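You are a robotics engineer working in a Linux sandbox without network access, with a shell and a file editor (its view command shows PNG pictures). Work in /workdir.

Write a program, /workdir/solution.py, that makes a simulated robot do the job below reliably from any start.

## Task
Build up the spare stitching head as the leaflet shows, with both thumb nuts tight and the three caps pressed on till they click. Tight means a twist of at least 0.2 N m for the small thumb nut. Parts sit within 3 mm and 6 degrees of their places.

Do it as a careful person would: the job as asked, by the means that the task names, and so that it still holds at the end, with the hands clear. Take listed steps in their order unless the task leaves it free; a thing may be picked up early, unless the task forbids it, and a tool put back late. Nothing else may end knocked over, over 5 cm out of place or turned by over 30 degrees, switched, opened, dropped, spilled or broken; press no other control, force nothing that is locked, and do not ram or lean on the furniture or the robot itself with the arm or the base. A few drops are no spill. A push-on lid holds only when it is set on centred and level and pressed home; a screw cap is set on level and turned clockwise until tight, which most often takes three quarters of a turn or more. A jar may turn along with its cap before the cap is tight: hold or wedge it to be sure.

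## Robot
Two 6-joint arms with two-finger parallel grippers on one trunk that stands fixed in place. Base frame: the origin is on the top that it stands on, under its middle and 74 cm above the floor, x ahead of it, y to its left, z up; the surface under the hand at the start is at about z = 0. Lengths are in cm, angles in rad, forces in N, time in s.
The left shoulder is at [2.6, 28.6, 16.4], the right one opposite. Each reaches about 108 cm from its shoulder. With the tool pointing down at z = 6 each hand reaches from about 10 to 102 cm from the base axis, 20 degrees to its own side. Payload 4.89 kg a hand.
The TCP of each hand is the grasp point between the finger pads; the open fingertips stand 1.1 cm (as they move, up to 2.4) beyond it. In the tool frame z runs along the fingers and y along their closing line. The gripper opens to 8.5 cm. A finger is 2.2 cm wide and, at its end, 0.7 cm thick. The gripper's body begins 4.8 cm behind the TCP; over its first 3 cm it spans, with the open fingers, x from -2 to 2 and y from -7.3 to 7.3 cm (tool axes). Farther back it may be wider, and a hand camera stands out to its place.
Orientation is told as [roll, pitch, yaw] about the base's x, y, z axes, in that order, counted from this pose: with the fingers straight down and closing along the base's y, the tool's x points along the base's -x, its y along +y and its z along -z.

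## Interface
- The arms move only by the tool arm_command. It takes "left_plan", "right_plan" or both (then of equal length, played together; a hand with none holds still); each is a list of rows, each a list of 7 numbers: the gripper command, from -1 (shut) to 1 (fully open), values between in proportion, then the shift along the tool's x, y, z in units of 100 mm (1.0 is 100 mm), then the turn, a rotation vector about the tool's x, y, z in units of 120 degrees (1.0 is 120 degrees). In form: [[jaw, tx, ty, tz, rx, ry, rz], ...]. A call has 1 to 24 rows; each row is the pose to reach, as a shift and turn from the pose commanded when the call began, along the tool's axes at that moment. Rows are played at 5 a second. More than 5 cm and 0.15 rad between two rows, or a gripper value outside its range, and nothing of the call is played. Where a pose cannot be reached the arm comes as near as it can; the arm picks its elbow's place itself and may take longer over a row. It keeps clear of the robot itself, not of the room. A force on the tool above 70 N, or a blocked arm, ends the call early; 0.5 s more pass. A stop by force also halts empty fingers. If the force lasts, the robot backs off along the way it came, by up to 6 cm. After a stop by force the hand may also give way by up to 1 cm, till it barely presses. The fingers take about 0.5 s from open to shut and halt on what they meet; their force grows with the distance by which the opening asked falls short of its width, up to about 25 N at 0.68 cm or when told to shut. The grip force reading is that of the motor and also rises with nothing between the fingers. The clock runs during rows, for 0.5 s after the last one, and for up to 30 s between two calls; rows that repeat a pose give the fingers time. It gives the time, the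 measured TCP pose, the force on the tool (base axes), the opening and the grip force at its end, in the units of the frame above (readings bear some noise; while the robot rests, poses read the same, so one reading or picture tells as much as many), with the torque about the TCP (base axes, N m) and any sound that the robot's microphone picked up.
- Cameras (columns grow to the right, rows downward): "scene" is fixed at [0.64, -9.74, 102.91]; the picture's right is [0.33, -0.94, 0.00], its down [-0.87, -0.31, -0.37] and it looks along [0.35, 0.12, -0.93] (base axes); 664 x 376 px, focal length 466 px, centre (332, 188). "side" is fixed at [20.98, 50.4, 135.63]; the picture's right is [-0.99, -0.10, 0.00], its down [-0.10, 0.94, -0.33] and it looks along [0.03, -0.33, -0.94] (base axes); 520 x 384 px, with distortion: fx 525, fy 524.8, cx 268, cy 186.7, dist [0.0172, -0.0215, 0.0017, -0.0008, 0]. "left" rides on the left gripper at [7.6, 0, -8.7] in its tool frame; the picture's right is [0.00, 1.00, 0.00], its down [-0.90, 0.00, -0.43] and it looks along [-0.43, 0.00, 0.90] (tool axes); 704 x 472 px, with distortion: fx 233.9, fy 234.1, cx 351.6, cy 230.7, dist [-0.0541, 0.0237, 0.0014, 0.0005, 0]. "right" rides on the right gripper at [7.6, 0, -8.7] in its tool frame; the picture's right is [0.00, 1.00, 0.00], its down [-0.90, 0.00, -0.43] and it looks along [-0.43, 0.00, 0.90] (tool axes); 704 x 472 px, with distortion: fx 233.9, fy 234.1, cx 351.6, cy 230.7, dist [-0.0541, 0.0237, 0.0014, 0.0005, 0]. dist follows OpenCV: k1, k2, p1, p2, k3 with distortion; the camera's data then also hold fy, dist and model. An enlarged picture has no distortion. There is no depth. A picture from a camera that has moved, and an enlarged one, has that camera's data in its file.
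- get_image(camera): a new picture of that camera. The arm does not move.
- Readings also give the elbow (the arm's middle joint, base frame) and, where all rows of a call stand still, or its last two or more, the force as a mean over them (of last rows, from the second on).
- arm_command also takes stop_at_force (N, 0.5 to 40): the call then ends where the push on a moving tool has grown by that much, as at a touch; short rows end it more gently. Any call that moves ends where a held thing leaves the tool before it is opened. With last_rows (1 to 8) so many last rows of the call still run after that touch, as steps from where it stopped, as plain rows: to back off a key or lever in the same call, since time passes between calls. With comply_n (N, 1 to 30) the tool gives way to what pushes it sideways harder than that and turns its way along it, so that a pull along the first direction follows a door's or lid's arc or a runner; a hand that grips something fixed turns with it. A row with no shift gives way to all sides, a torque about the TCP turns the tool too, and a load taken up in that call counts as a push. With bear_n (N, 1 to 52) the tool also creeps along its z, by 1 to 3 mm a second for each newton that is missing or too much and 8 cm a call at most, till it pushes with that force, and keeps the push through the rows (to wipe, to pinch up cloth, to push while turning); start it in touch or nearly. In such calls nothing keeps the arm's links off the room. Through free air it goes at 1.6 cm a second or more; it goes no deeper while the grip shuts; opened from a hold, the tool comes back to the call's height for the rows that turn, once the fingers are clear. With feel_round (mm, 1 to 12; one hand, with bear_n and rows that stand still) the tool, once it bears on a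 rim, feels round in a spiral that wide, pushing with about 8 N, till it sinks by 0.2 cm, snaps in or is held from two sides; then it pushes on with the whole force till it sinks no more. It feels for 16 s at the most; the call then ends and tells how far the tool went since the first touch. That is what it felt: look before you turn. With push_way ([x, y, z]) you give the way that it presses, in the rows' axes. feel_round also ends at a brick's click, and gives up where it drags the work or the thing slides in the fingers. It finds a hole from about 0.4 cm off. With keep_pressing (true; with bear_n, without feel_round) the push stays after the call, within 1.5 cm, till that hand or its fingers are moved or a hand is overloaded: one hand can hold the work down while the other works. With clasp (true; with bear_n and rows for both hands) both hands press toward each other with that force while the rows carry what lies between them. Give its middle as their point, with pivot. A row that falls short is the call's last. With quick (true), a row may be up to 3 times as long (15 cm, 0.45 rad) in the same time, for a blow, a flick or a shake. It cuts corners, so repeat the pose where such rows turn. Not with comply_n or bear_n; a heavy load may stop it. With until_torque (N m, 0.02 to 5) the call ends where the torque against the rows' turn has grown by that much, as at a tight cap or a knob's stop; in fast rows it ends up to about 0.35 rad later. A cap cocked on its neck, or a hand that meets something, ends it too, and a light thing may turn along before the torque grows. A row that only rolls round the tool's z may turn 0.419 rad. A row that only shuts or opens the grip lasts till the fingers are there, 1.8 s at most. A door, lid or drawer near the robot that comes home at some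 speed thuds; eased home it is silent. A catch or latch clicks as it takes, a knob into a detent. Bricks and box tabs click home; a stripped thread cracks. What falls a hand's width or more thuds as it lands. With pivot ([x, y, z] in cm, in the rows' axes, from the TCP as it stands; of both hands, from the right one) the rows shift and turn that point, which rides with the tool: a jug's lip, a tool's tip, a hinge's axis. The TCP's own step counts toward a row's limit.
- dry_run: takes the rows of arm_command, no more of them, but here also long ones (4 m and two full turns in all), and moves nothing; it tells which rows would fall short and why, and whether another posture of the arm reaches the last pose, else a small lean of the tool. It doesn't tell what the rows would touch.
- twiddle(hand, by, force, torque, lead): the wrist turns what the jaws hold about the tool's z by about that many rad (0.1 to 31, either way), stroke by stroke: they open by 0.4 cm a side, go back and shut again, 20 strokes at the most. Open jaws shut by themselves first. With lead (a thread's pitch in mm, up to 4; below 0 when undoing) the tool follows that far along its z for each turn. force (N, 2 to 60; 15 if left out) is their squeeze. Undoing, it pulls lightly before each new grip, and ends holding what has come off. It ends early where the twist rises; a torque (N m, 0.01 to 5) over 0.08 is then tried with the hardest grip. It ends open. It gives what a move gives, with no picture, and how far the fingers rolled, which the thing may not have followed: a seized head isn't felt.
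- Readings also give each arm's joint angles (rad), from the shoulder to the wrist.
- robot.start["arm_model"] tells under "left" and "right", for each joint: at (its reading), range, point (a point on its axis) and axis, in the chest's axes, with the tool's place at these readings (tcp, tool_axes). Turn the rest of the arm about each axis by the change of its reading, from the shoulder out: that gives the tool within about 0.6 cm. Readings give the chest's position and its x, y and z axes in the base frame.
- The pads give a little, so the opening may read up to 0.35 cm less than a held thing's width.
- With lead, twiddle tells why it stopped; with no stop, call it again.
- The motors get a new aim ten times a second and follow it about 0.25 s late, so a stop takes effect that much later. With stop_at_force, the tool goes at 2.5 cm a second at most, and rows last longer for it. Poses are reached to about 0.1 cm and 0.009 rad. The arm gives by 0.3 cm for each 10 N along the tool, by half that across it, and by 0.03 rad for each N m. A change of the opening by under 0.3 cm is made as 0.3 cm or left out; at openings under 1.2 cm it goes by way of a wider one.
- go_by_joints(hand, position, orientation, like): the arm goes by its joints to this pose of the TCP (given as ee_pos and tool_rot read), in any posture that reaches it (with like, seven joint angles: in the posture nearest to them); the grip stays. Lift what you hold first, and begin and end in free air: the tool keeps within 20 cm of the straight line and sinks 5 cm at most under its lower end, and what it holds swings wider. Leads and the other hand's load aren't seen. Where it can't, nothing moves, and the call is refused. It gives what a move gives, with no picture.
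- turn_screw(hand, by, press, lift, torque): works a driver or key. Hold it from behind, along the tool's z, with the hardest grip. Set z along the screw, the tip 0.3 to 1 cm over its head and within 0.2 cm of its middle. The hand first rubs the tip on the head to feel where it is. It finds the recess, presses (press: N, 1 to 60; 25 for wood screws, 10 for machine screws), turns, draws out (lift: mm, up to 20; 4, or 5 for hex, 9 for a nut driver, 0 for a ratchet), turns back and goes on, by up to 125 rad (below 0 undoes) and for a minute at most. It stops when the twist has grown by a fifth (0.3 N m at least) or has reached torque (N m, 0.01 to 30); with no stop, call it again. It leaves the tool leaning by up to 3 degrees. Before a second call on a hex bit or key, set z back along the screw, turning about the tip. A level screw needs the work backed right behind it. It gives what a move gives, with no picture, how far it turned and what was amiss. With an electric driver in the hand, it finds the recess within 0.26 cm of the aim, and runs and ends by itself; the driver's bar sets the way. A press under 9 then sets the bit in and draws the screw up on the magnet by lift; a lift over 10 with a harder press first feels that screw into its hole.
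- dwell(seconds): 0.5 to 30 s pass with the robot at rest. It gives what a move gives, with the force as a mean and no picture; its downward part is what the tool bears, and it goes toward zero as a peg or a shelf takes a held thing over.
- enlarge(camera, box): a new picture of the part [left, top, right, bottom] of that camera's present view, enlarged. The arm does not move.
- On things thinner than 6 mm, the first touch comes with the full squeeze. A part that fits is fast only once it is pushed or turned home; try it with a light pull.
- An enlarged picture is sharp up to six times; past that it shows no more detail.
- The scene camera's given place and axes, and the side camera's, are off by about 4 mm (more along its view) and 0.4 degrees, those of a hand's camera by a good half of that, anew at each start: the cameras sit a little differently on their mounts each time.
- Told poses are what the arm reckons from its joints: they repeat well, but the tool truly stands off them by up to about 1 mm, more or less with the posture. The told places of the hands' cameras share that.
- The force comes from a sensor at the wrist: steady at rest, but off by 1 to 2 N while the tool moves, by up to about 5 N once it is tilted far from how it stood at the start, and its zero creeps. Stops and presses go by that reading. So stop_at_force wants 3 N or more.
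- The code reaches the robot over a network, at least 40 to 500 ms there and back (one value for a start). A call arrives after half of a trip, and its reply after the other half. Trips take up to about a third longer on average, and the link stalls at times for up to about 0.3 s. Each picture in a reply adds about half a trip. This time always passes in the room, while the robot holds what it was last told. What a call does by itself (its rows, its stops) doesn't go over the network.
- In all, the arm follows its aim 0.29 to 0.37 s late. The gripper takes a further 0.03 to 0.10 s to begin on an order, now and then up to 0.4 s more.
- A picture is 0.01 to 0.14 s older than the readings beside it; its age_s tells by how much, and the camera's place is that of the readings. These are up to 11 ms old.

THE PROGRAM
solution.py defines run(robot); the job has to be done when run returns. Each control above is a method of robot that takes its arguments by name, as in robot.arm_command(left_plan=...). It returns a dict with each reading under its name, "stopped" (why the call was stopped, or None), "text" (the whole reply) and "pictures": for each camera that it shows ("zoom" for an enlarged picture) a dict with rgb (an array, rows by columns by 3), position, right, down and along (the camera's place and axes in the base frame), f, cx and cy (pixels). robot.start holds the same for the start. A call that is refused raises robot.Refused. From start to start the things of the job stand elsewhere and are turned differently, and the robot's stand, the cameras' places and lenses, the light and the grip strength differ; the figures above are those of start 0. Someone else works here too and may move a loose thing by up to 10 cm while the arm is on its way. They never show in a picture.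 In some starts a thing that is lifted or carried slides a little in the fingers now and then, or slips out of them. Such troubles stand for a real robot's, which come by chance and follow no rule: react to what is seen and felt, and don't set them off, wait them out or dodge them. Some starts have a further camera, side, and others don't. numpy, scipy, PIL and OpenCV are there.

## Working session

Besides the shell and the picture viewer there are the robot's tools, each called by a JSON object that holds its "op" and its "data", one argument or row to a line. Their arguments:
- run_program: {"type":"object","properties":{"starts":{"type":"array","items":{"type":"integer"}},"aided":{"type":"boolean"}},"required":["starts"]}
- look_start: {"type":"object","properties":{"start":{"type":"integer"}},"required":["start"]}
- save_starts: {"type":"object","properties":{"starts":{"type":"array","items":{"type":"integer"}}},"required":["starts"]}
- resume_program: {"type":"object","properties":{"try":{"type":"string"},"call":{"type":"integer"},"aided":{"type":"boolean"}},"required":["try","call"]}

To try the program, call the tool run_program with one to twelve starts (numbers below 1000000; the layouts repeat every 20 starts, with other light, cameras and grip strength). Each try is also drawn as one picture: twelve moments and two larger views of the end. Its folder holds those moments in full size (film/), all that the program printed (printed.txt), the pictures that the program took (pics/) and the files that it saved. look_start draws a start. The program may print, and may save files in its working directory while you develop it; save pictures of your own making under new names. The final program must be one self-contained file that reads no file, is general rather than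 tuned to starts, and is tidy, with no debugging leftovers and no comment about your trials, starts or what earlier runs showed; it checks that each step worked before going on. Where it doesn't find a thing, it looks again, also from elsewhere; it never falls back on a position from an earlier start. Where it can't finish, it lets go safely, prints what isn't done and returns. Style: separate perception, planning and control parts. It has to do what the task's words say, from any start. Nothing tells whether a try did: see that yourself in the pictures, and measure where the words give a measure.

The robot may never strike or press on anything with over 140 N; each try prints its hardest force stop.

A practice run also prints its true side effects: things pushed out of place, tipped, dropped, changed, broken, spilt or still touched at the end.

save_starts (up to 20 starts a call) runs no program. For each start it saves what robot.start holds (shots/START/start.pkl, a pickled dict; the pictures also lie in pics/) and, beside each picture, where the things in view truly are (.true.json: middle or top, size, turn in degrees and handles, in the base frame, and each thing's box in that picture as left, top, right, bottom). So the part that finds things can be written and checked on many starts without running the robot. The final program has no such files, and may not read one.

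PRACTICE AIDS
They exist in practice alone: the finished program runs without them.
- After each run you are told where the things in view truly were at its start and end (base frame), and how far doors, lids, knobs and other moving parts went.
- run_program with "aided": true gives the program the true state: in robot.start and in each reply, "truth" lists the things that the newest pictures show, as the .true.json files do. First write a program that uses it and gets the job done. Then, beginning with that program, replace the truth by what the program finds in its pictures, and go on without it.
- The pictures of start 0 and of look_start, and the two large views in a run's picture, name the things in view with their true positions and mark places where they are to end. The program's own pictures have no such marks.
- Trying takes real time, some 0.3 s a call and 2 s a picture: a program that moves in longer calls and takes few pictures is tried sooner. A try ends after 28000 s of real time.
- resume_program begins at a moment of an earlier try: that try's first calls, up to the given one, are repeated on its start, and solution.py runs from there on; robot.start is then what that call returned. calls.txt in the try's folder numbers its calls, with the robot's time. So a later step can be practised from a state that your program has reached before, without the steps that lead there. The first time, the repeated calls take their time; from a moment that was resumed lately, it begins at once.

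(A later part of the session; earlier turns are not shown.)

```bash
cd /workdir; ls; wc -l src/*.py; cat runs/015_start103/log.txt | head -200
```

```text
__pycache__
build.sh
data
exp
mk.sh
montage.py
pics
rot.py
runs
shots
solution.py
src
start0
v
   23 src/a_head.py
  207 src/b_geometry.py
  200 src/c_models.py
  218 src/d_fit.py
  238 src/e_find.py
   87 src/f_kin.py
  227 src/g_plan.py
  154 src/h_control.py
  323 src/i_job.py
 1677 total
[  24] survey body [32.78 12.89  1.2 ] -90 leaf [(array([54.  , 11.67]), array([-19.42,  22.73]))] 
bender bar 51.9,46.3 0.89 t0; crank arm 42.6,5.5 0.90 t1; crank cap 50.4,11.4 0.98 t2; drive link 21.6,47.4 0.53 t2; driver bar 40.2,40.3 0.86 t5; face plate 33.1,40.3 0.89 t3; feed roller 53.7,-20.2 0.87 t3; feed roller 44.9,-4.8 0.85 t1; roller cap 18.1,26.2 0.98 t1; roller cap 19.2,25.7 0.94 t1; swivel's holder 46.3,14.6 0.83 t2; thumb nut 37.7,-24.4 0.95 t1; thumb nut 37.2,-18.8 0.91 t1; wire roller 42.2,-28.5 0.96 t2; wire roller 44.9,11.0 0.96 t1; wire roller 46.1,-11.6 0.90 t1; wire swivel 48.9,28.8 0.95 t180
[  37]    calibrate 0.22 [32.72 13.02  1.2 ] [-0.08 -0.1  -0.17] [-0.07  0.39 -0.46]
[  37]    calibrate 0.2 [32.77 12.63  1.2 ] [ 0.04 -0.15 -0.38] [-0.34  0.07 -0.02]
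[  37]    calibrate 0.86 [32.06 12.93  1.2 ] [-0.26  0.11 -0.27] [-0.17 -0.1   0.09]
[  45]    locate bender bar [52.24 46.04  1.84] moved [ 0.33 -0.28 -0.05] tilt 0 score 0.82
[  53]   picked left gap 4.6 cost -1.64 lean 0 op 3.2
[  57]    measure_hold [-0.14  0.    0.  ] [0. 0. 0.] 0.8
[  58]    measure_body [ 0.02 -0.   -0.01] 0.73
[  63]    measure_hold [0.04 0.03 0.04] [0. 0. 0.] 0.87
[  64]    measure_body [-0.01  0.02  0.02] 0.89
[  66]    arm_command {'stop_at_force': 5} stopped in row 19 (left hand): FORCE
[  67]    arm_command {'bear_n': 10, 'feel_round': 3.5} the left tool went since the first touch: [0.01, 0.01, -0.46] | stopped in row 3 (left hand): it sank and bears again, or is held from two sides
[  67]   inserted [-0.04  0.02 -0.11]
[  77]   inspect bender bar [ 0.03 -0.02 -0.06] 1.9 0.84 141
[  77] >> fitted the bender bar
[  85]    locate crank arm [41.92  5.52  1.82] moved [-0.69  0.03  0.04] tilt 0 score 0.86
[  93]   picked left gap 3.6 cost -1.54 lean 0 op 2.18
[  97]    measure_hold [-0.06 -0.05  0.08] [0. 0. 0.] 0.72
[  98]    measure_body [-0.01  0.   -0.01] 0.89
[ 100]    arm_command {'stop_at_force': 5} stopped in row 24 (left hand): FORCE
[ 100]   inserted [ 0.02  0.02 -0.04]
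[ 110]   inspect crank arm [-0.01  0.02  0.03] 0.2 0.59 181
[ 110] >> fitted the crank arm
[ 118]    locate driver bar [40.62 39.95  1.93] moved [ 0.41 -0.38 -0.12] tilt 0 score 0.8
[ 126]   picked left gap 2.8 cost -1.5 lean 0 op 1.4
[ 130]    measure_hold [-0.07  0.01 -0.09] [0. 0. 0.] 0.82
[ 131]    measure_body [-0.    0.01  0.  ] 0.89
[ 133]    arm_command {'stop_at_force': 5} stopped in row 17 (left hand): FORCE
[ 134]    arm_command {'bear_n': 10, 'feel_round': 3.5} the left tool went since the first touch: [0.03, -0.03, -0.85] | stopped in row 3 (left hand): it sank and bears again, or is held from two sides
[ 134]   inserted [0.01 0.08 0.05]
[ 144]   inspect driver bar [ 0.07  0.02 -0.09] 1.8 0.92 228
[ 144] >> fitted the driver bar
[ 161]    calibrate 0.27 [32.17 13.04  1.2 ] [-0.12 -0.13 -0.15] [ 0.06  0.23 -0.  ]
[ 161]    calibrate 0.24 [32.19 12.6   1.2 ] [-0.08 -0.05 -0.16] [ 0.12  0.16 -0.5 ]
[ 161]    calibrate 0.23 [31.7  12.93  1.2 ] [ 0.15 -0.04 -0.16] [ 0.17 -0.18  1.39]
[ 161]    calibrate 0.25 [32.21 13.08  1.2 ] [-0.11 -0.2  -0.26] [ 0.19  0.53 -1.28]
[ 161]    calibrate 0.25 [32.13 13.33  1.2 ] [ 0.06 -0.04 -0.21] [ 0.51 -0.39  0.54]
[ 161]    calibrate 0.18 [31.66 12.91  1.2 ] [ 0.14 -0.01 -0.14] [ 0.14 -0.05  0.85]
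[ 161]    calibrate 0.25 [32.19 12.54  1.2 ] [-0.11  0.03 -0.13] [ 0.2   0.21 -0.55]
[ 161]    calibrate 0.2 [31.66 13.07  1.2 ] [-0.04  0.03 -0.15] [0.27 0.05 0.59]
[ 161]    calibrate 0.23 [32.27 13.14  1.2 ] [-0.15 -0.11 -0.21] [ 0.3   0.74 -1.21]
[ 161]    calibrate 0.21 [32.18 12.47  1.2 ] [-0.14 -0.   -0.18] [-0.01  0.22 -0.32]
[ 161]    calibrate 0.17 [31.54 13.05  1.2 ] [-0.09  0.13 -0.09] [ 0.24  0.24 -0.05]
[ 161]    calibrate 0.23 [32.62 13.05  1.2 ] [-0.05 -0.03 -0.15] [0.04 0.08 0.18]
[ 161]    calibrate 0.21 [32.14 13.56  1.2 ] [-0.16 -0.06 -0.17] [-0.05  0.14  0.61]
[ 161]    calibrate 0.19 [31.68 12.44  1.21] [ 0.   -0.05 -0.01] [ 0.09 -0.12  0.67]
[ 161]    calibrate 0.24 [32.21 12.47  1.2 ] [-0.09  0.08 -0.08] [ 0.17  0.15 -0.65]
[ 161]    calibrate 0.23 [31.32 12.78  1.2 ] [-0.18  0.14 -0.39] [-0.07  0.08 -0.42]
[ 161]    calibrate 0.23 [32.64 12.81  1.2 ] [-0.06 -0.01  0.01] [ 0.07 -0.02 -0.14]
[ 161]    calibrate 0.18 [31.39 13.26  1.2 ] [-0.33  0.22 -0.04] [ 0.17  0.34 -0.59]
[ 161]    calibrate 0.2 [32.66 13.3   1.2 ] [ 0.28  0.04 -0.14] [ 0.22 -0.17  0.83]
[ 161]    calibrate 0.21 [31.7  13.45  1.21] [-0.04 -0.13  0.14] [-0.07 -0.19  0.38]
[ 161]    calibrate 0.22 [32.18 13.65  1.2 ] [-0.14  0.03 -0.11] [-0.05  0.18 -0.19]
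[ 161]    calibrate 0.15 [31.38 12.36  1.2 ] [-0.05  0.07 -0.09] [-0.21  0.25 -0.2 ]
[ 161]    calibrate 0.23 [32.62 12.26  1.2 ] [-0.02 -0.01 -0.2 ] [ 0.05 -0.08  0.05]
[ 161]    calibrate 0.19 [31.26 13.63  1.2 ] [-0.03  0.03  0.01] [ 0.09 -0.13 -0.3 ]
[ 161]    calibrate 0.19 [32.64 13.55  1.2 ] [-0.04 -0.03 -0.12] [0.07 0.02 0.36]
[ 161] >> the body is not where it was seen; looking again
[ 164]    dry right hand would fall short: row 21 (row 21: joint 6 at its end (1 is at the shoulder); short by 2.2 cm and 3.246 rad; another posture of the arm reac
[ 165]    dry right hand would fall short: row 21 (row 21: joint 6 at its end (1 is at the shoulder); short by 3.8 cm and 3.229 rad; another posture of the arm reac
[ 166]    dry right hand would fall short: row 21, 22 (row 21: joint 6 at its end (1 is at the shoulder); short by 1.0 cm and 2.513 rad; another posture of the arm 
[ 167]    dry right hand would fall short: row 21, 22 (row 21: joint 6 at its end (1 is at the shoulder); short by 3.0 cm and 2.566 rad; another posture of the arm 
[ 182] survey body [31.98 22.95  1.2 ] 91 leaf [(array([54.18, 25.92]), array([-27.67,   8.03]))] 
crank cap 50.8,11.1 0.97 t0; drive link 26.8,40.1 0.89 t2; face plate 33.4,40.1 0.94 t4; feed roller 44.3,-4.9 0.87 t3; feed roller 36.6,-0.8 0.74 t94; roller cap 22.3,-2.3 0.90 t1; roller cap 18.4,25.9 0.86 t1; swivel's holder 46.5,13.9 0.90 t3; thumb nut 36.4,-18.9 0.92 t0; thumb nut 37.0,-24.3 0.91 t0; wire roller 46.4,-12.1 0.91 t1; wire roller 45.2,10.6 0.88 t1; wire roller 55.1,33.8 0.71 t91; wire swivel 49.1,28.4 0.97 t180
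[ 197]    calibrate 0.16 [32.01 22.93  1.2 ] [ 0.05  0.01 -0.16] [ 0.05 -0.   -0.08]
[ 197]    calibrate 0.14 [32.09 22.56  1.2 ] [-0.09 -0.01 -0.15] [ 0.09  0.03 -0.25]
[ 197]    calibrate 0.15 [31.61 23.01  1.2 ] [ 0.03 -0.   -0.24] [ 0.04 -0.1  -0.18]
[ 197]    calibrate 0.14 [32.37 22.96  1.2 ] [0.05 0.12 0.01] [-0.07 -0.07  0.13]
[ 197]    calibrate 0.14 [32.   23.24  1.2 ] [ 0.02 -0.02 -0.11] [ 0.04  0.04 -0.25]
[ 197]    calibrate 0.12 [31.58 22.54  1.2 ] [-0.11 -0.06 -0.1 ] [-0.07 -0.    0.13]
[ 197]    calibrate 0.17 [32.22 22.55  1.2 ] [-0.02 -0.02  0.01] [-0.02  0.01  0.11]
[ 197]    calibrate 0.12 [31.58 23.16  1.2 ] [-0.08 -0.1  -0.02] [-0.14 -0.06  0.06]
[ 197]    calibrate 0.15 [32.36 23.27  1.2 ] [-0.01 -0.06  0.04] [ 0.08 -0.06  0.26]
[ 197]    calibrate 0.17 [32.03 22.23  1.2 ] [ 0.04  0.07 -0.3 ] [-0.05 -0.04  0.24]
[ 197]    calibrate 0.14 [31.31 22.91  1.2 ] [ 0.09 -0.02 -0.19] [ 0.01 -0.01 -0.13]
[ 197]    calibrate 0.16 [32.66 23.02  1.2 ] [-0.07  0.02 -0.27] [ 0.2   0.09 -0.19]
[ 197]    calibrate 0.13 [31.98 23.59  1.2 ] [ 0.05  0.02 -0.16] [ 0.    0.03 -0.02]
[ 197]    calibrate 0.13 [31.6  22.19  1.2 ] [-0.09 -0.04  0.05] [-0.09  0.   -0.06]
[ 197]    calibrate 0.16 [32.28 22.31  1.2 ] [ 0.08  0.03 -0.2 ] [ 0.04 -0.12 -0.11]
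[ 197]    calibrate 0.16 [31.19 22.48  1.2 ] [ 0.11  0.12 -0.24] [-0.01  0.03 -0.52]
[ 197]    calibrate 0.17 [32.61 22.63  1.2 ] [ 0.04 -0.04  0.01] [ 0.11  0.03 -0.39]
[ 197]    calibrate 0.13 [31.31 23.18  1.2 ] [ 0.06 -0.06  0.03] [ 0.11 -0.01 -0.06]
[ 197]    calibrate 0.18 [32.57 23.35  1.2 ] [ 0.03 -0.07  0.12] [ 0.03  0.05 -0.47]
[ 197]    calibrate 0.15 [31.58 23.57  1.2 ] [-0.07 -0.03 -0.12] [-0.02 -0.19  0.29]
[ 197]    calibrate 0.13 [32.21 23.65  1.2 ] [-0.07  0.04 -0.13] [ 0.01 -0.06  0.43]
[ 197]    calibrate 0.15 [31.26 22.22  1.2 ] [ 0.11  0.07 -0.06] [ 0.06 -0.04 -0.26]
[ 197]    calibrate 0.15 [32.66 22.17  1.2 ] [ 0.06 -0.05 -0.16] [ 0.07  0.   -0.31]
[ 197]    calibrate 0.13 [31.31 23.6   1.2 ] [0.07 0.   0.08] [ 0.02 -0.08  0.  ]
[ 197]    calibrate 0.17 [32.61 23.55  1.2 ] [ 0.01 -0.03 -0.02] [ 0.15  0.09 -0.55]
[ 197] >> the body is not where it was seen; looking again
[ 200]    dry right hand would fall short: row 21, 22 (row 21: joint 6 at its end (1 is at the shoulder); short by 2.0 cm and 2.95 rad; another posture of the arm r
[ 201]    dry right hand would fall short: row 20, 21, 22 (row 20: joint 6 at its end (1 is at the shoulder); short by 1.8 cm and 3.054 rad; another posture of the 
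[ 202]    dry right hand would fall short: row 21, 22 (row 21: joint 6 at its end (1 is at the shoulder); short by 0.9 cm and 2.409 rad; another posture of the arm 
[ 203]    dry right hand would fall short: row 20, 21, 22 (row 20: joint 6 at its end (1 is at the shoulder); short by 1.5 cm and 2.618 rad; another posture of the 
[ 218] >> the board was not found; looking again
[ 238] survey body [31.71 19.03  1.2 ] -93 leaf [(array([54.18, 25.92]), array([-27.67,   8.03]))] 
crank cap 50.8,11.1 0.92 t0; drive link 26.9,39.9 0.85 t0; face plate 33.5,39.9 0.91 t2; feed roller 53.8,-20.2 0.88 t2; feed roller 44.3,-4.8 0.86 t0; roller cap 18.3,25.9 0.97 t1; roller cap 23.2,-2.2 0.94 t3; swivel's holder 46.5,14.1 0.87 t3; thumb nut 37.7,-24.3 0.98 t1; thumb nut 37.2,-19.0 0.98 t1; wire roller 42.2,-28.5 0.95 t2; wire roller 45.2,10.7 0.95 t2; wire roller 47.0,-12.2 0.90 t1; wire swivel 49.2,28.3 0.90 t2
[ 250]    calibrate 0.14 [31.76 19.    1.2 ] [-0.05  0.02  0.05] [-0.01 -0.01  0.14]
[ 250]    calibrate 0.14 [31.75 18.66  1.2 ] [-0.02  0.04  0.02] [ 0.01 -0.06  0.11]
[ 250]    calibrate 0.15 [31.51 18.99  1.2 ] [ 0.09 -0.13  0.15] [0.11 0.04 0.16]
[ 250]    calibrate 0.12 [32.05 18.97  1.2 ] [ 0.03 -0.03  0.1 ] [ 0.05  0.   -0.14]
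[ 250]    calibrate 0.13 [31.75 19.33  1.2 ] [-0.05  0.01  0.13] [-0.   -0.05  0.01]
[ 250]    calibrate 0.15 [31.46 18.61  1.2 ] [ 0.09 -0.09 -0.1 ] [0.09 0.06 0.02]
[ 250]    calibrate 0.14 [32.08 18.77  1.2 ] [ 0.01  0.01 -0.08] [ 0.01 -0.11 -0.01]
[ 250]    calibrate 0.15 [31.49 19.37  1.2 ] [ 0.1  -0.1  -0.13] [ 0.09 -0.01  0.05]
[ 250]    calibrate 0.11 [32.08 19.32  1.2 ] [ 0.   -0.02 -0.  ] [-0.05  0.1  -0.11]
[ 250]    calibrate 0.14 [31.71 18.36  1.2 ] [-0.    0.01 -0.03] [-0.04 -0.02  0.04]
[ 250]    calibrate 0.15 [30.95 19.03  1.2 ] [-0.09  0.02  0.01] [-0.04 -0.05 -0.25]
[ 250]    calibrate 0.13 [32.43 18.93  1.2 ] [ 0.1   0.05 -0.07] [0.05 0.   0.17]
[ 250]    calibrate 0.13 [31.72 19.71  1.2 ] [-0.14  0.    0.  ] [-0.06  0.02 -0.01]
[ 250]    calibrate 0.14 [31.46 18.35  1.2 ] [ 0.08 -0.05  0.05] [ 0.11  0.09 -0.  ]
[ 250]    calibrate 0.13 [32.07 18.34  1.2 ] [ 0.07 -0.01 -0.04] [-0.    0.08 -0.06]
[ 250]    calibrate 0.09 [30.92 18.61  1.2 ] [ 0.    0.03 -0.14] [-0.09 -0.02 -0.09]
[ 250]    calibrate 0.15 [32.48 18.7   1.2 ] [0.16 0.06 0.02] [-0.04 -0.05  0.13]
[ 250]    calibrate 0.11 [30.97 19.31  1.2 ] [-0.01  0.03  0.01] [ 0.   -0.04 -0.17]
[ 250]    calibrate 0.13 [32.45 19.38  1.2 ] [ 0.13 -0.02 -0.01] [-0.04  0.01  0.19]
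[ 250]    calibrate 0.15 [31.44 19.71  1.2 ] [ 0.05 -0.06 -0.29] [0.12 0.09 0.05]
[ 250]    calibrate 0.11 [32.05 19.85  1.2 ] [-0.05 -0.02  0.04] [ 0.08  0.01 -0.17]
[ 250]    calibrate 0.1 [30.92 18.4   1.2 ] [-0.05  0.08 -0.21] [-0.04  0.16 -0.22]
[ 250]    calibrate 0.14 [32.46 18.34  1.2 ] [ 0.15  0.05 -0.12] [ 0.03 -0.08  0.27]
[ 250]    calibrate 0.14 [30.99 19.7   1.2 ] [-0.01  0.07 -0.21] [-0.03  0.07  0.05]
[ 250]    calibrate 0.13 [32.48 19.73  1.2 ] [ 0.12  0.07 -0.1 ] [-0.02 -0.01  0.21]
[ 250] >> the body is not where it was seen; looking again
[ 253]    dry right hand would fall short: row 21, 22 (row 21: joint 6 at its end (1 is at the shoulder); short by 2.1 cm and 3.089 rad; another posture of the arm 
[ 254]    dry right hand would fall short: row 20, 21, 22 (row 20: joint 6 at its end (1 is at the shoulder); short by 1.9 cm and 3.124 rad; another posture of the 
[ 255]    dry right hand would fall short: row 21, 22 (row 21: joint 6 at its end (1 is at the shoulder); short by 0.9 cm and 2.461 rad; another posture of the arm 
[ 256]    dry right hand would fall short: row 21, 22 (row 21: joint 6 at its end (1 is at the shoulder); short by 3.0 cm and 2.496 rad; another posture of the arm 
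[ 271] >> the board was not found; looking again
[ 291] survey body [32.01 22.93  1.2 ] 90 leaf [(array([54.18, 25.92]), array([-27.67,   8.03]))] 
crank cap 50.7,11.0 0.97 t0; drive link 26.8,40.1 0.91 t1; face plate 33.4,40.1 0.94 t5; feed roller 44.3,-4.9 0.88 t3; feed roller 53.7,-20.0 0.87 t3; roller cap 23.2,-2.3 0.99 t2; roller cap 19.2,25.7 0.95 t1; swivel's holder 46.5,13.8 0.90 t2; thumb nut 37.7,-24.4 0.96 t2; thumb nut 36.4,-18.9 0.91 t0; wire roller 42.2,-28.6 0.97 t1; wire roller 46.3,-12.1 0.90 t0; wire roller 45.1,10.6 0.88 t0; wire swivel 49.1,28.3 0.95 t180
[ 303]    calibrate 0.15 [32.09 22.86  1.2 ] [ 0.05 -0.03 -0.15] [ 0.05  0.01 -0.01]
[ 303]    calibrate 0.17 [32.16 22.47  1.2 ] [-0.09  0.07 -0.22] [-0.05  0.01 -0.12]
[ 303]    calibrate 0.16 [31.6  22.93  1.2 ] [-0.08 -0.01 -0.31] [ 0.   -0.14  0.31]
[ 303]    calibrate 0.17 [32.34 22.87  1.2 ] [-0.03  0.09  0.18] [-0.09 -0.06  0.  ]
[ 303]    calibrate 0.14 [32.05 23.34  1.2 ] [ 0.06 -0.03 -0.18] [ 0.03 -0.09 -0.42]
[ 303]    calibrate 0.16 [31.59 22.57  1.2 ] [-0.03 -0.04 -0.19] [-0.05 -0.29  0.22]
[ 303]    calibrate 0.16 [32.24 22.51  1.2 ] [-0.11  0.03  0.09] [0.   0.11 0.18]
[ 303]    calibrate 0.17 [31.59 23.18  1.2 ] [-0.06 -0.03 -0.16] [-0.03 -0.22  0.21]
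[ 303]    calibrate 0.15 [32.36 23.27  1.2 ] [-0.12 -0.02  0.33] [0.06 0.06 0.41]
[ 303]    calibrate 0.19 [32.18 22.29  1.2 ] [-0.08  0.1  -0.22] [-0.05 -0.01  0.02]
[ 303]    calibrate 0.17 [31.43 22.88  1.2 ] [ 0.03 -0.13 -0.14] [-0.02 -0.06  0.2 ]
[ 303]    calibrate 0.17 [32.65 22.89  1.2 ] [-0.03 -0.04 -0.15] [ 0.03  0.17 -0.28]
[ 303]    calibrate 0.13 [32.08 23.67  1.2 ] [-0.05  0.07 -0.04] [-0.05  0.09  0.11]
[ 303]    calibrate 0.13 [31.62 22.13  1.2 ] [-0.08  0.   -0.05] [-0.05 -0.   -0.01]
[ 303]    calibrate 0.19 [32.24 22.38  1.2 ] [-0.08  0.04 -0.15] [-0.01 -0.    0.32]
[ 303]    calibrate 0.16 [31.37 22.43  1.2 ] [-0.01 -0.07 -0.  ] [0.14 0.14 0.36]
[ 303]    calibrate 0.16 [32.62 22.57  1.2 ] [-0.06 -0.02 -0.05] [ 0.1   0.11 -0.27]
[ 303]    calibrate 0.16 [31.39 23.12  1.2 ] [ 0.02 -0.13  0.17] [ 0.05 -0.07  0.1 ]
[ 303]    calibrate 0.17 [32.65 23.18  1.2 ] [ 0.01 -0.02 -0.08] [ 0.16  0.05 -0.45]
[ 303]    calibrate 0.15 [31.59 23.53  1.2 ] [-0.05 -0.01 -0.23] [ 0.01 -0.25  0.24]
[ 303]    calibrate 0.18 [32.33 23.56  1.2 ] [-0.08  0.1   0.14] [-0.05 -0.06  0.28]
[ 303]    calibrate 0.15 [31.39 22.17  1.2 ] [ 0.01 -0.12 -0.1 ] [0.08 0.03 0.13]
[ 303]    calibrate 0.18 [32.65 22.22  1.2 ] [-0.03 -0.02 -0.13] [ 0.09  0.11 -0.34]
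[ 303]    calibrate 0.15 [31.41 23.58  1.2 ] [ 0.01 -0.12  0.09] [-0.   -0.08  0.22]
[ 303]    calibrate 0.15 [32.6  23.49  1.2 ] [ 0.09 -0.03 -0.04] [ 0.    0.04 -0.15]
[ 303] >> the body is not where it was seen; looking again
[ 306]    dry right hand would fall short: row 21, 22 (row 21: joint 6 at its end (1 is at the shoulder); short by 2.0 cm and 2.95 rad; another posture of the arm r
[ 307]    dry right hand would fall short: row 20, 21, 22 (row 20: joint 6 at its end (1 is at the shoulder); short by 1.8 cm and 3.037 rad; another posture of the 
[ 308]    dry right hand would fall short: row 21, 22 (row 21: joint 6 at its end (1 is at the shoulder); short by 0.9 cm and 2.409 rad; another posture of the arm 
[ 309]    dry right hand would fall short: row 20, 21, 22 (row 20: joint 6 at its end (1 is at the shoulder); short by 1.5 cm and 2.618 rad; another posture of the 
[ 324] >> the board was not found; looking again
[ 344] survey body [32.74 18.87  1.2 ] 91 leaf [(array([54.18, 25.92]), array([-27.67,   8.03]))] 
crank cap 50.7,11.0 0.93 t1; drive link 26.9,39.9 0.85 t1; face plate 33.4,39.9 0.91 t2; feed roller 53.8,-20.2 0.86 t2; feed roller 44.2,-4.8 0.84 t0; roller cap 18.3,25.9 0.97 t1; roller cap 23.2,-2.2 0.94 t3; swivel's holder 46.5,13.9 0.88 t3; thumb nut 37.7,-24.3 0.98 t1; thumb nut 37.2,-18.9 0.98 t1; wire roller 45.2,10.6 0.95 t2; wire roller 42.2,-28.5 0.95 t2; wire roller 47.0,-12.2 0.89 t1; wire swivel 49.1,28.3 0.92 t2
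[ 356]    calibrate 0.17 [32.71 18.96  1.2 ] [-0.09 -0.08  0.11] [ 0.08  0.14 -0.19]
[ 356]    calibrate 0.15 [32.73 18.57  1.2 ] [-0.05 -0.03 -0.19] [ 0.01  0.18 -0.16]
[ 356]    calibrate 0.14 [32.34 18.99  1.2 ] [-0.04  0.09  0.1 ] [-0.03 -0.06 -0.16]
[ 356]    calibrate 0.14 [33.04 18.92  1.2 ] [ 0.03 -0.06  0.04] [ 0.05 -0.17  0.38]
[ 356]    calibrate 0.16 [32.75 19.36  1.2 ] [-0.05 -0.1  -0.03] [ 0.02  0.08 -0.1 ]
[ 356]    calibrate 0.16 [32.35 18.52  1.2 ] [-0.07  0.09  0.06] [-0.04  0.05 -0.08]
[ 356]    calibrate 0.15 [33.04 18.48  1.2 ] [ 0.   -0.03  0.03] [ 0.04 -0.07  0.57]
[ 356]    calibrate 0.17 [32.34 19.2   1.2 ] [-0.02  0.07  0.32] [ 0.06 -0.07 -0.25]
[ 356]    calibrate 0.14 [33.07 19.34  1.2 ] [-0.06 -0.1  -0.01] [-0.01 -0.08  0.29]
[ 356]    calibrate 0.15 [32.71 18.17  1.2 ] [ 0.02 -0.02 -0.04] [0.06 0.04 0.08]
[ 356]    calibrate 0.13 [32.06 19.01  1.2 ] [-0.07 -0.01  0.06] [-0.06  0.09  0.11]
[ 356]    calibrate 0.1 [33.39 18.9   1.2 ] [ 0.03  0.05 -0.12] [-0.15 -0.03 -0.13]
[ 356]    calibrate 0.17 [32.71 19.45  1.2 ] [-0.09 -0.12  0.23] [0.08 0.16 0.06]
[ 356]    calibrate 0.14 [32.34 18.17  1.2 ] [-0.03  0.11  0.09] [-0.06  0.03  0.02]
[ 356]    calibrate 0.15 [33.05 18.14  1.2 ] [-0.07 -0.   -0.02] [0.09 0.   0.3 ]
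[ 356]    calibrate 0.14 [32.16 18.59  1.2 ] [ 0.    0.   -0.09] [0.09 0.01 0.08]
[ 356]    calibrate 0.12 [33.39 18.49  1.2 ] [-0.02  0.05 -0.09] [-0.13 -0.09 -0.18]
[ 356]    calibrate 0.16 [32.02 19.31  1.2 ] [-0.01  0.07 -0.08] [-0.03 -0.13 -0.03]
[ 356]    calibrate 0.12 [33.31 19.29  1.2 ] [ 0.09  0.08 -0.14] [-0.02 -0.02 -0.02]
[ 356]    calibrate 0.17 [32.33 19.46  1.2 ] [-0.05  0.04  0.3 ] [-0.02 -0.09 -0.06]
[ 356]    calibrate 0.12 [33.06 19.48  1.2 ] [-0.13  0.01  0.37] [0.04 0.04 0.42]
[ 356]    calibrate 0.13 [32.04 18.11  1.2 ] [-0.04  0.06  0.02] [-0.01 -0.01  0.03]
[ 356]    calibrate 0.13 [33.35 18.24  1.2 ] [0.16 0.04 0.  ] [-0.16 -0.05 -0.37]
[ 356]    calibrate 0.15 [32.17 19.47  1.2 ] [-0.07  0.    0.26] [0.02 0.09 0.23]
[ 356]    calibrate 0.15 [33.38 19.45  1.2 ] [-0.02 -0.02 -0.01] [ 0.04 -0.08  0.04]
[ 356] >> the body is not where it was seen; looking again
[ 359]    dry right hand would fall short: row 21, 22 (row 21: joint 6 at its end (1 is at the shoulder); short by 2.1 cm and 3.089 rad; another posture of the arm 
[ 360]    dry right hand would fall short: row 21, 22 (row 21: joint 6 at its end (1 is at the shoulder); short by 3.7 cm and 3.089 rad; another posture of the arm 
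[ 361]    dry right hand would fall short: row 21, 22 (row 21: joint 6 at its end (1 is at the shoulder); short by 0.9 cm and 2.461 rad; another posture of the arm 
[ 362]    dry right hand would fall short: row 21, 22 (row 21: joint 6 at its end (1 is at the shoulder); short by 3.0 cm and 2.496 rad; another posture of the arm 
[ 377] >> the board was not found; looking again
[ 397] survey body [32.02 22.91  1.2 ] 90 leaf [(array([54.18, 25.92]), array([-27.67,   8.03]))] 
crank cap 50.7,11.1 0.96 t0; drive link 26.9,40.1 0.85 t1; face plate 33.4,40.1 0.93 t5; feed roller 53.8,-20.0 0.89 t2; feed roller 44.3,-4.9 0.87 t3; roller cap 23.1,-2.3 0.99 t2; roller cap 19.1,25.7 0.95 t1; swivel's holder 46.5,13.9 0.89 t3; thumb nut 37.7,-24.4 0.96 t2; thumb nut 36.5,-18.9 0.92 t0; wire roller 42.2,-28.6 0.96 t1; wire roller 47.1,-12.3 0.92 t0; wire roller 45.1,10.6 0.88 t1; wire swivel 49.1,28.3 0.97 t180
[ 409]    calibrate 0.17 [32.12 22.8   1.2 ] [-0.01  0.12 -0.15] [-0.04 -0.02  0.19]
[ 409]    calibrate 0.18 [32.21 22.47  1.2 ] [-0.09  0.04 -0.11] [ 0.07 -0.02  0.3 ]
[ 409]    calibrate 0.13 [31.57 22.94  1.2 ] [ 0.08  0.   -0.17] [-0.03 -0.09  0.13]
```

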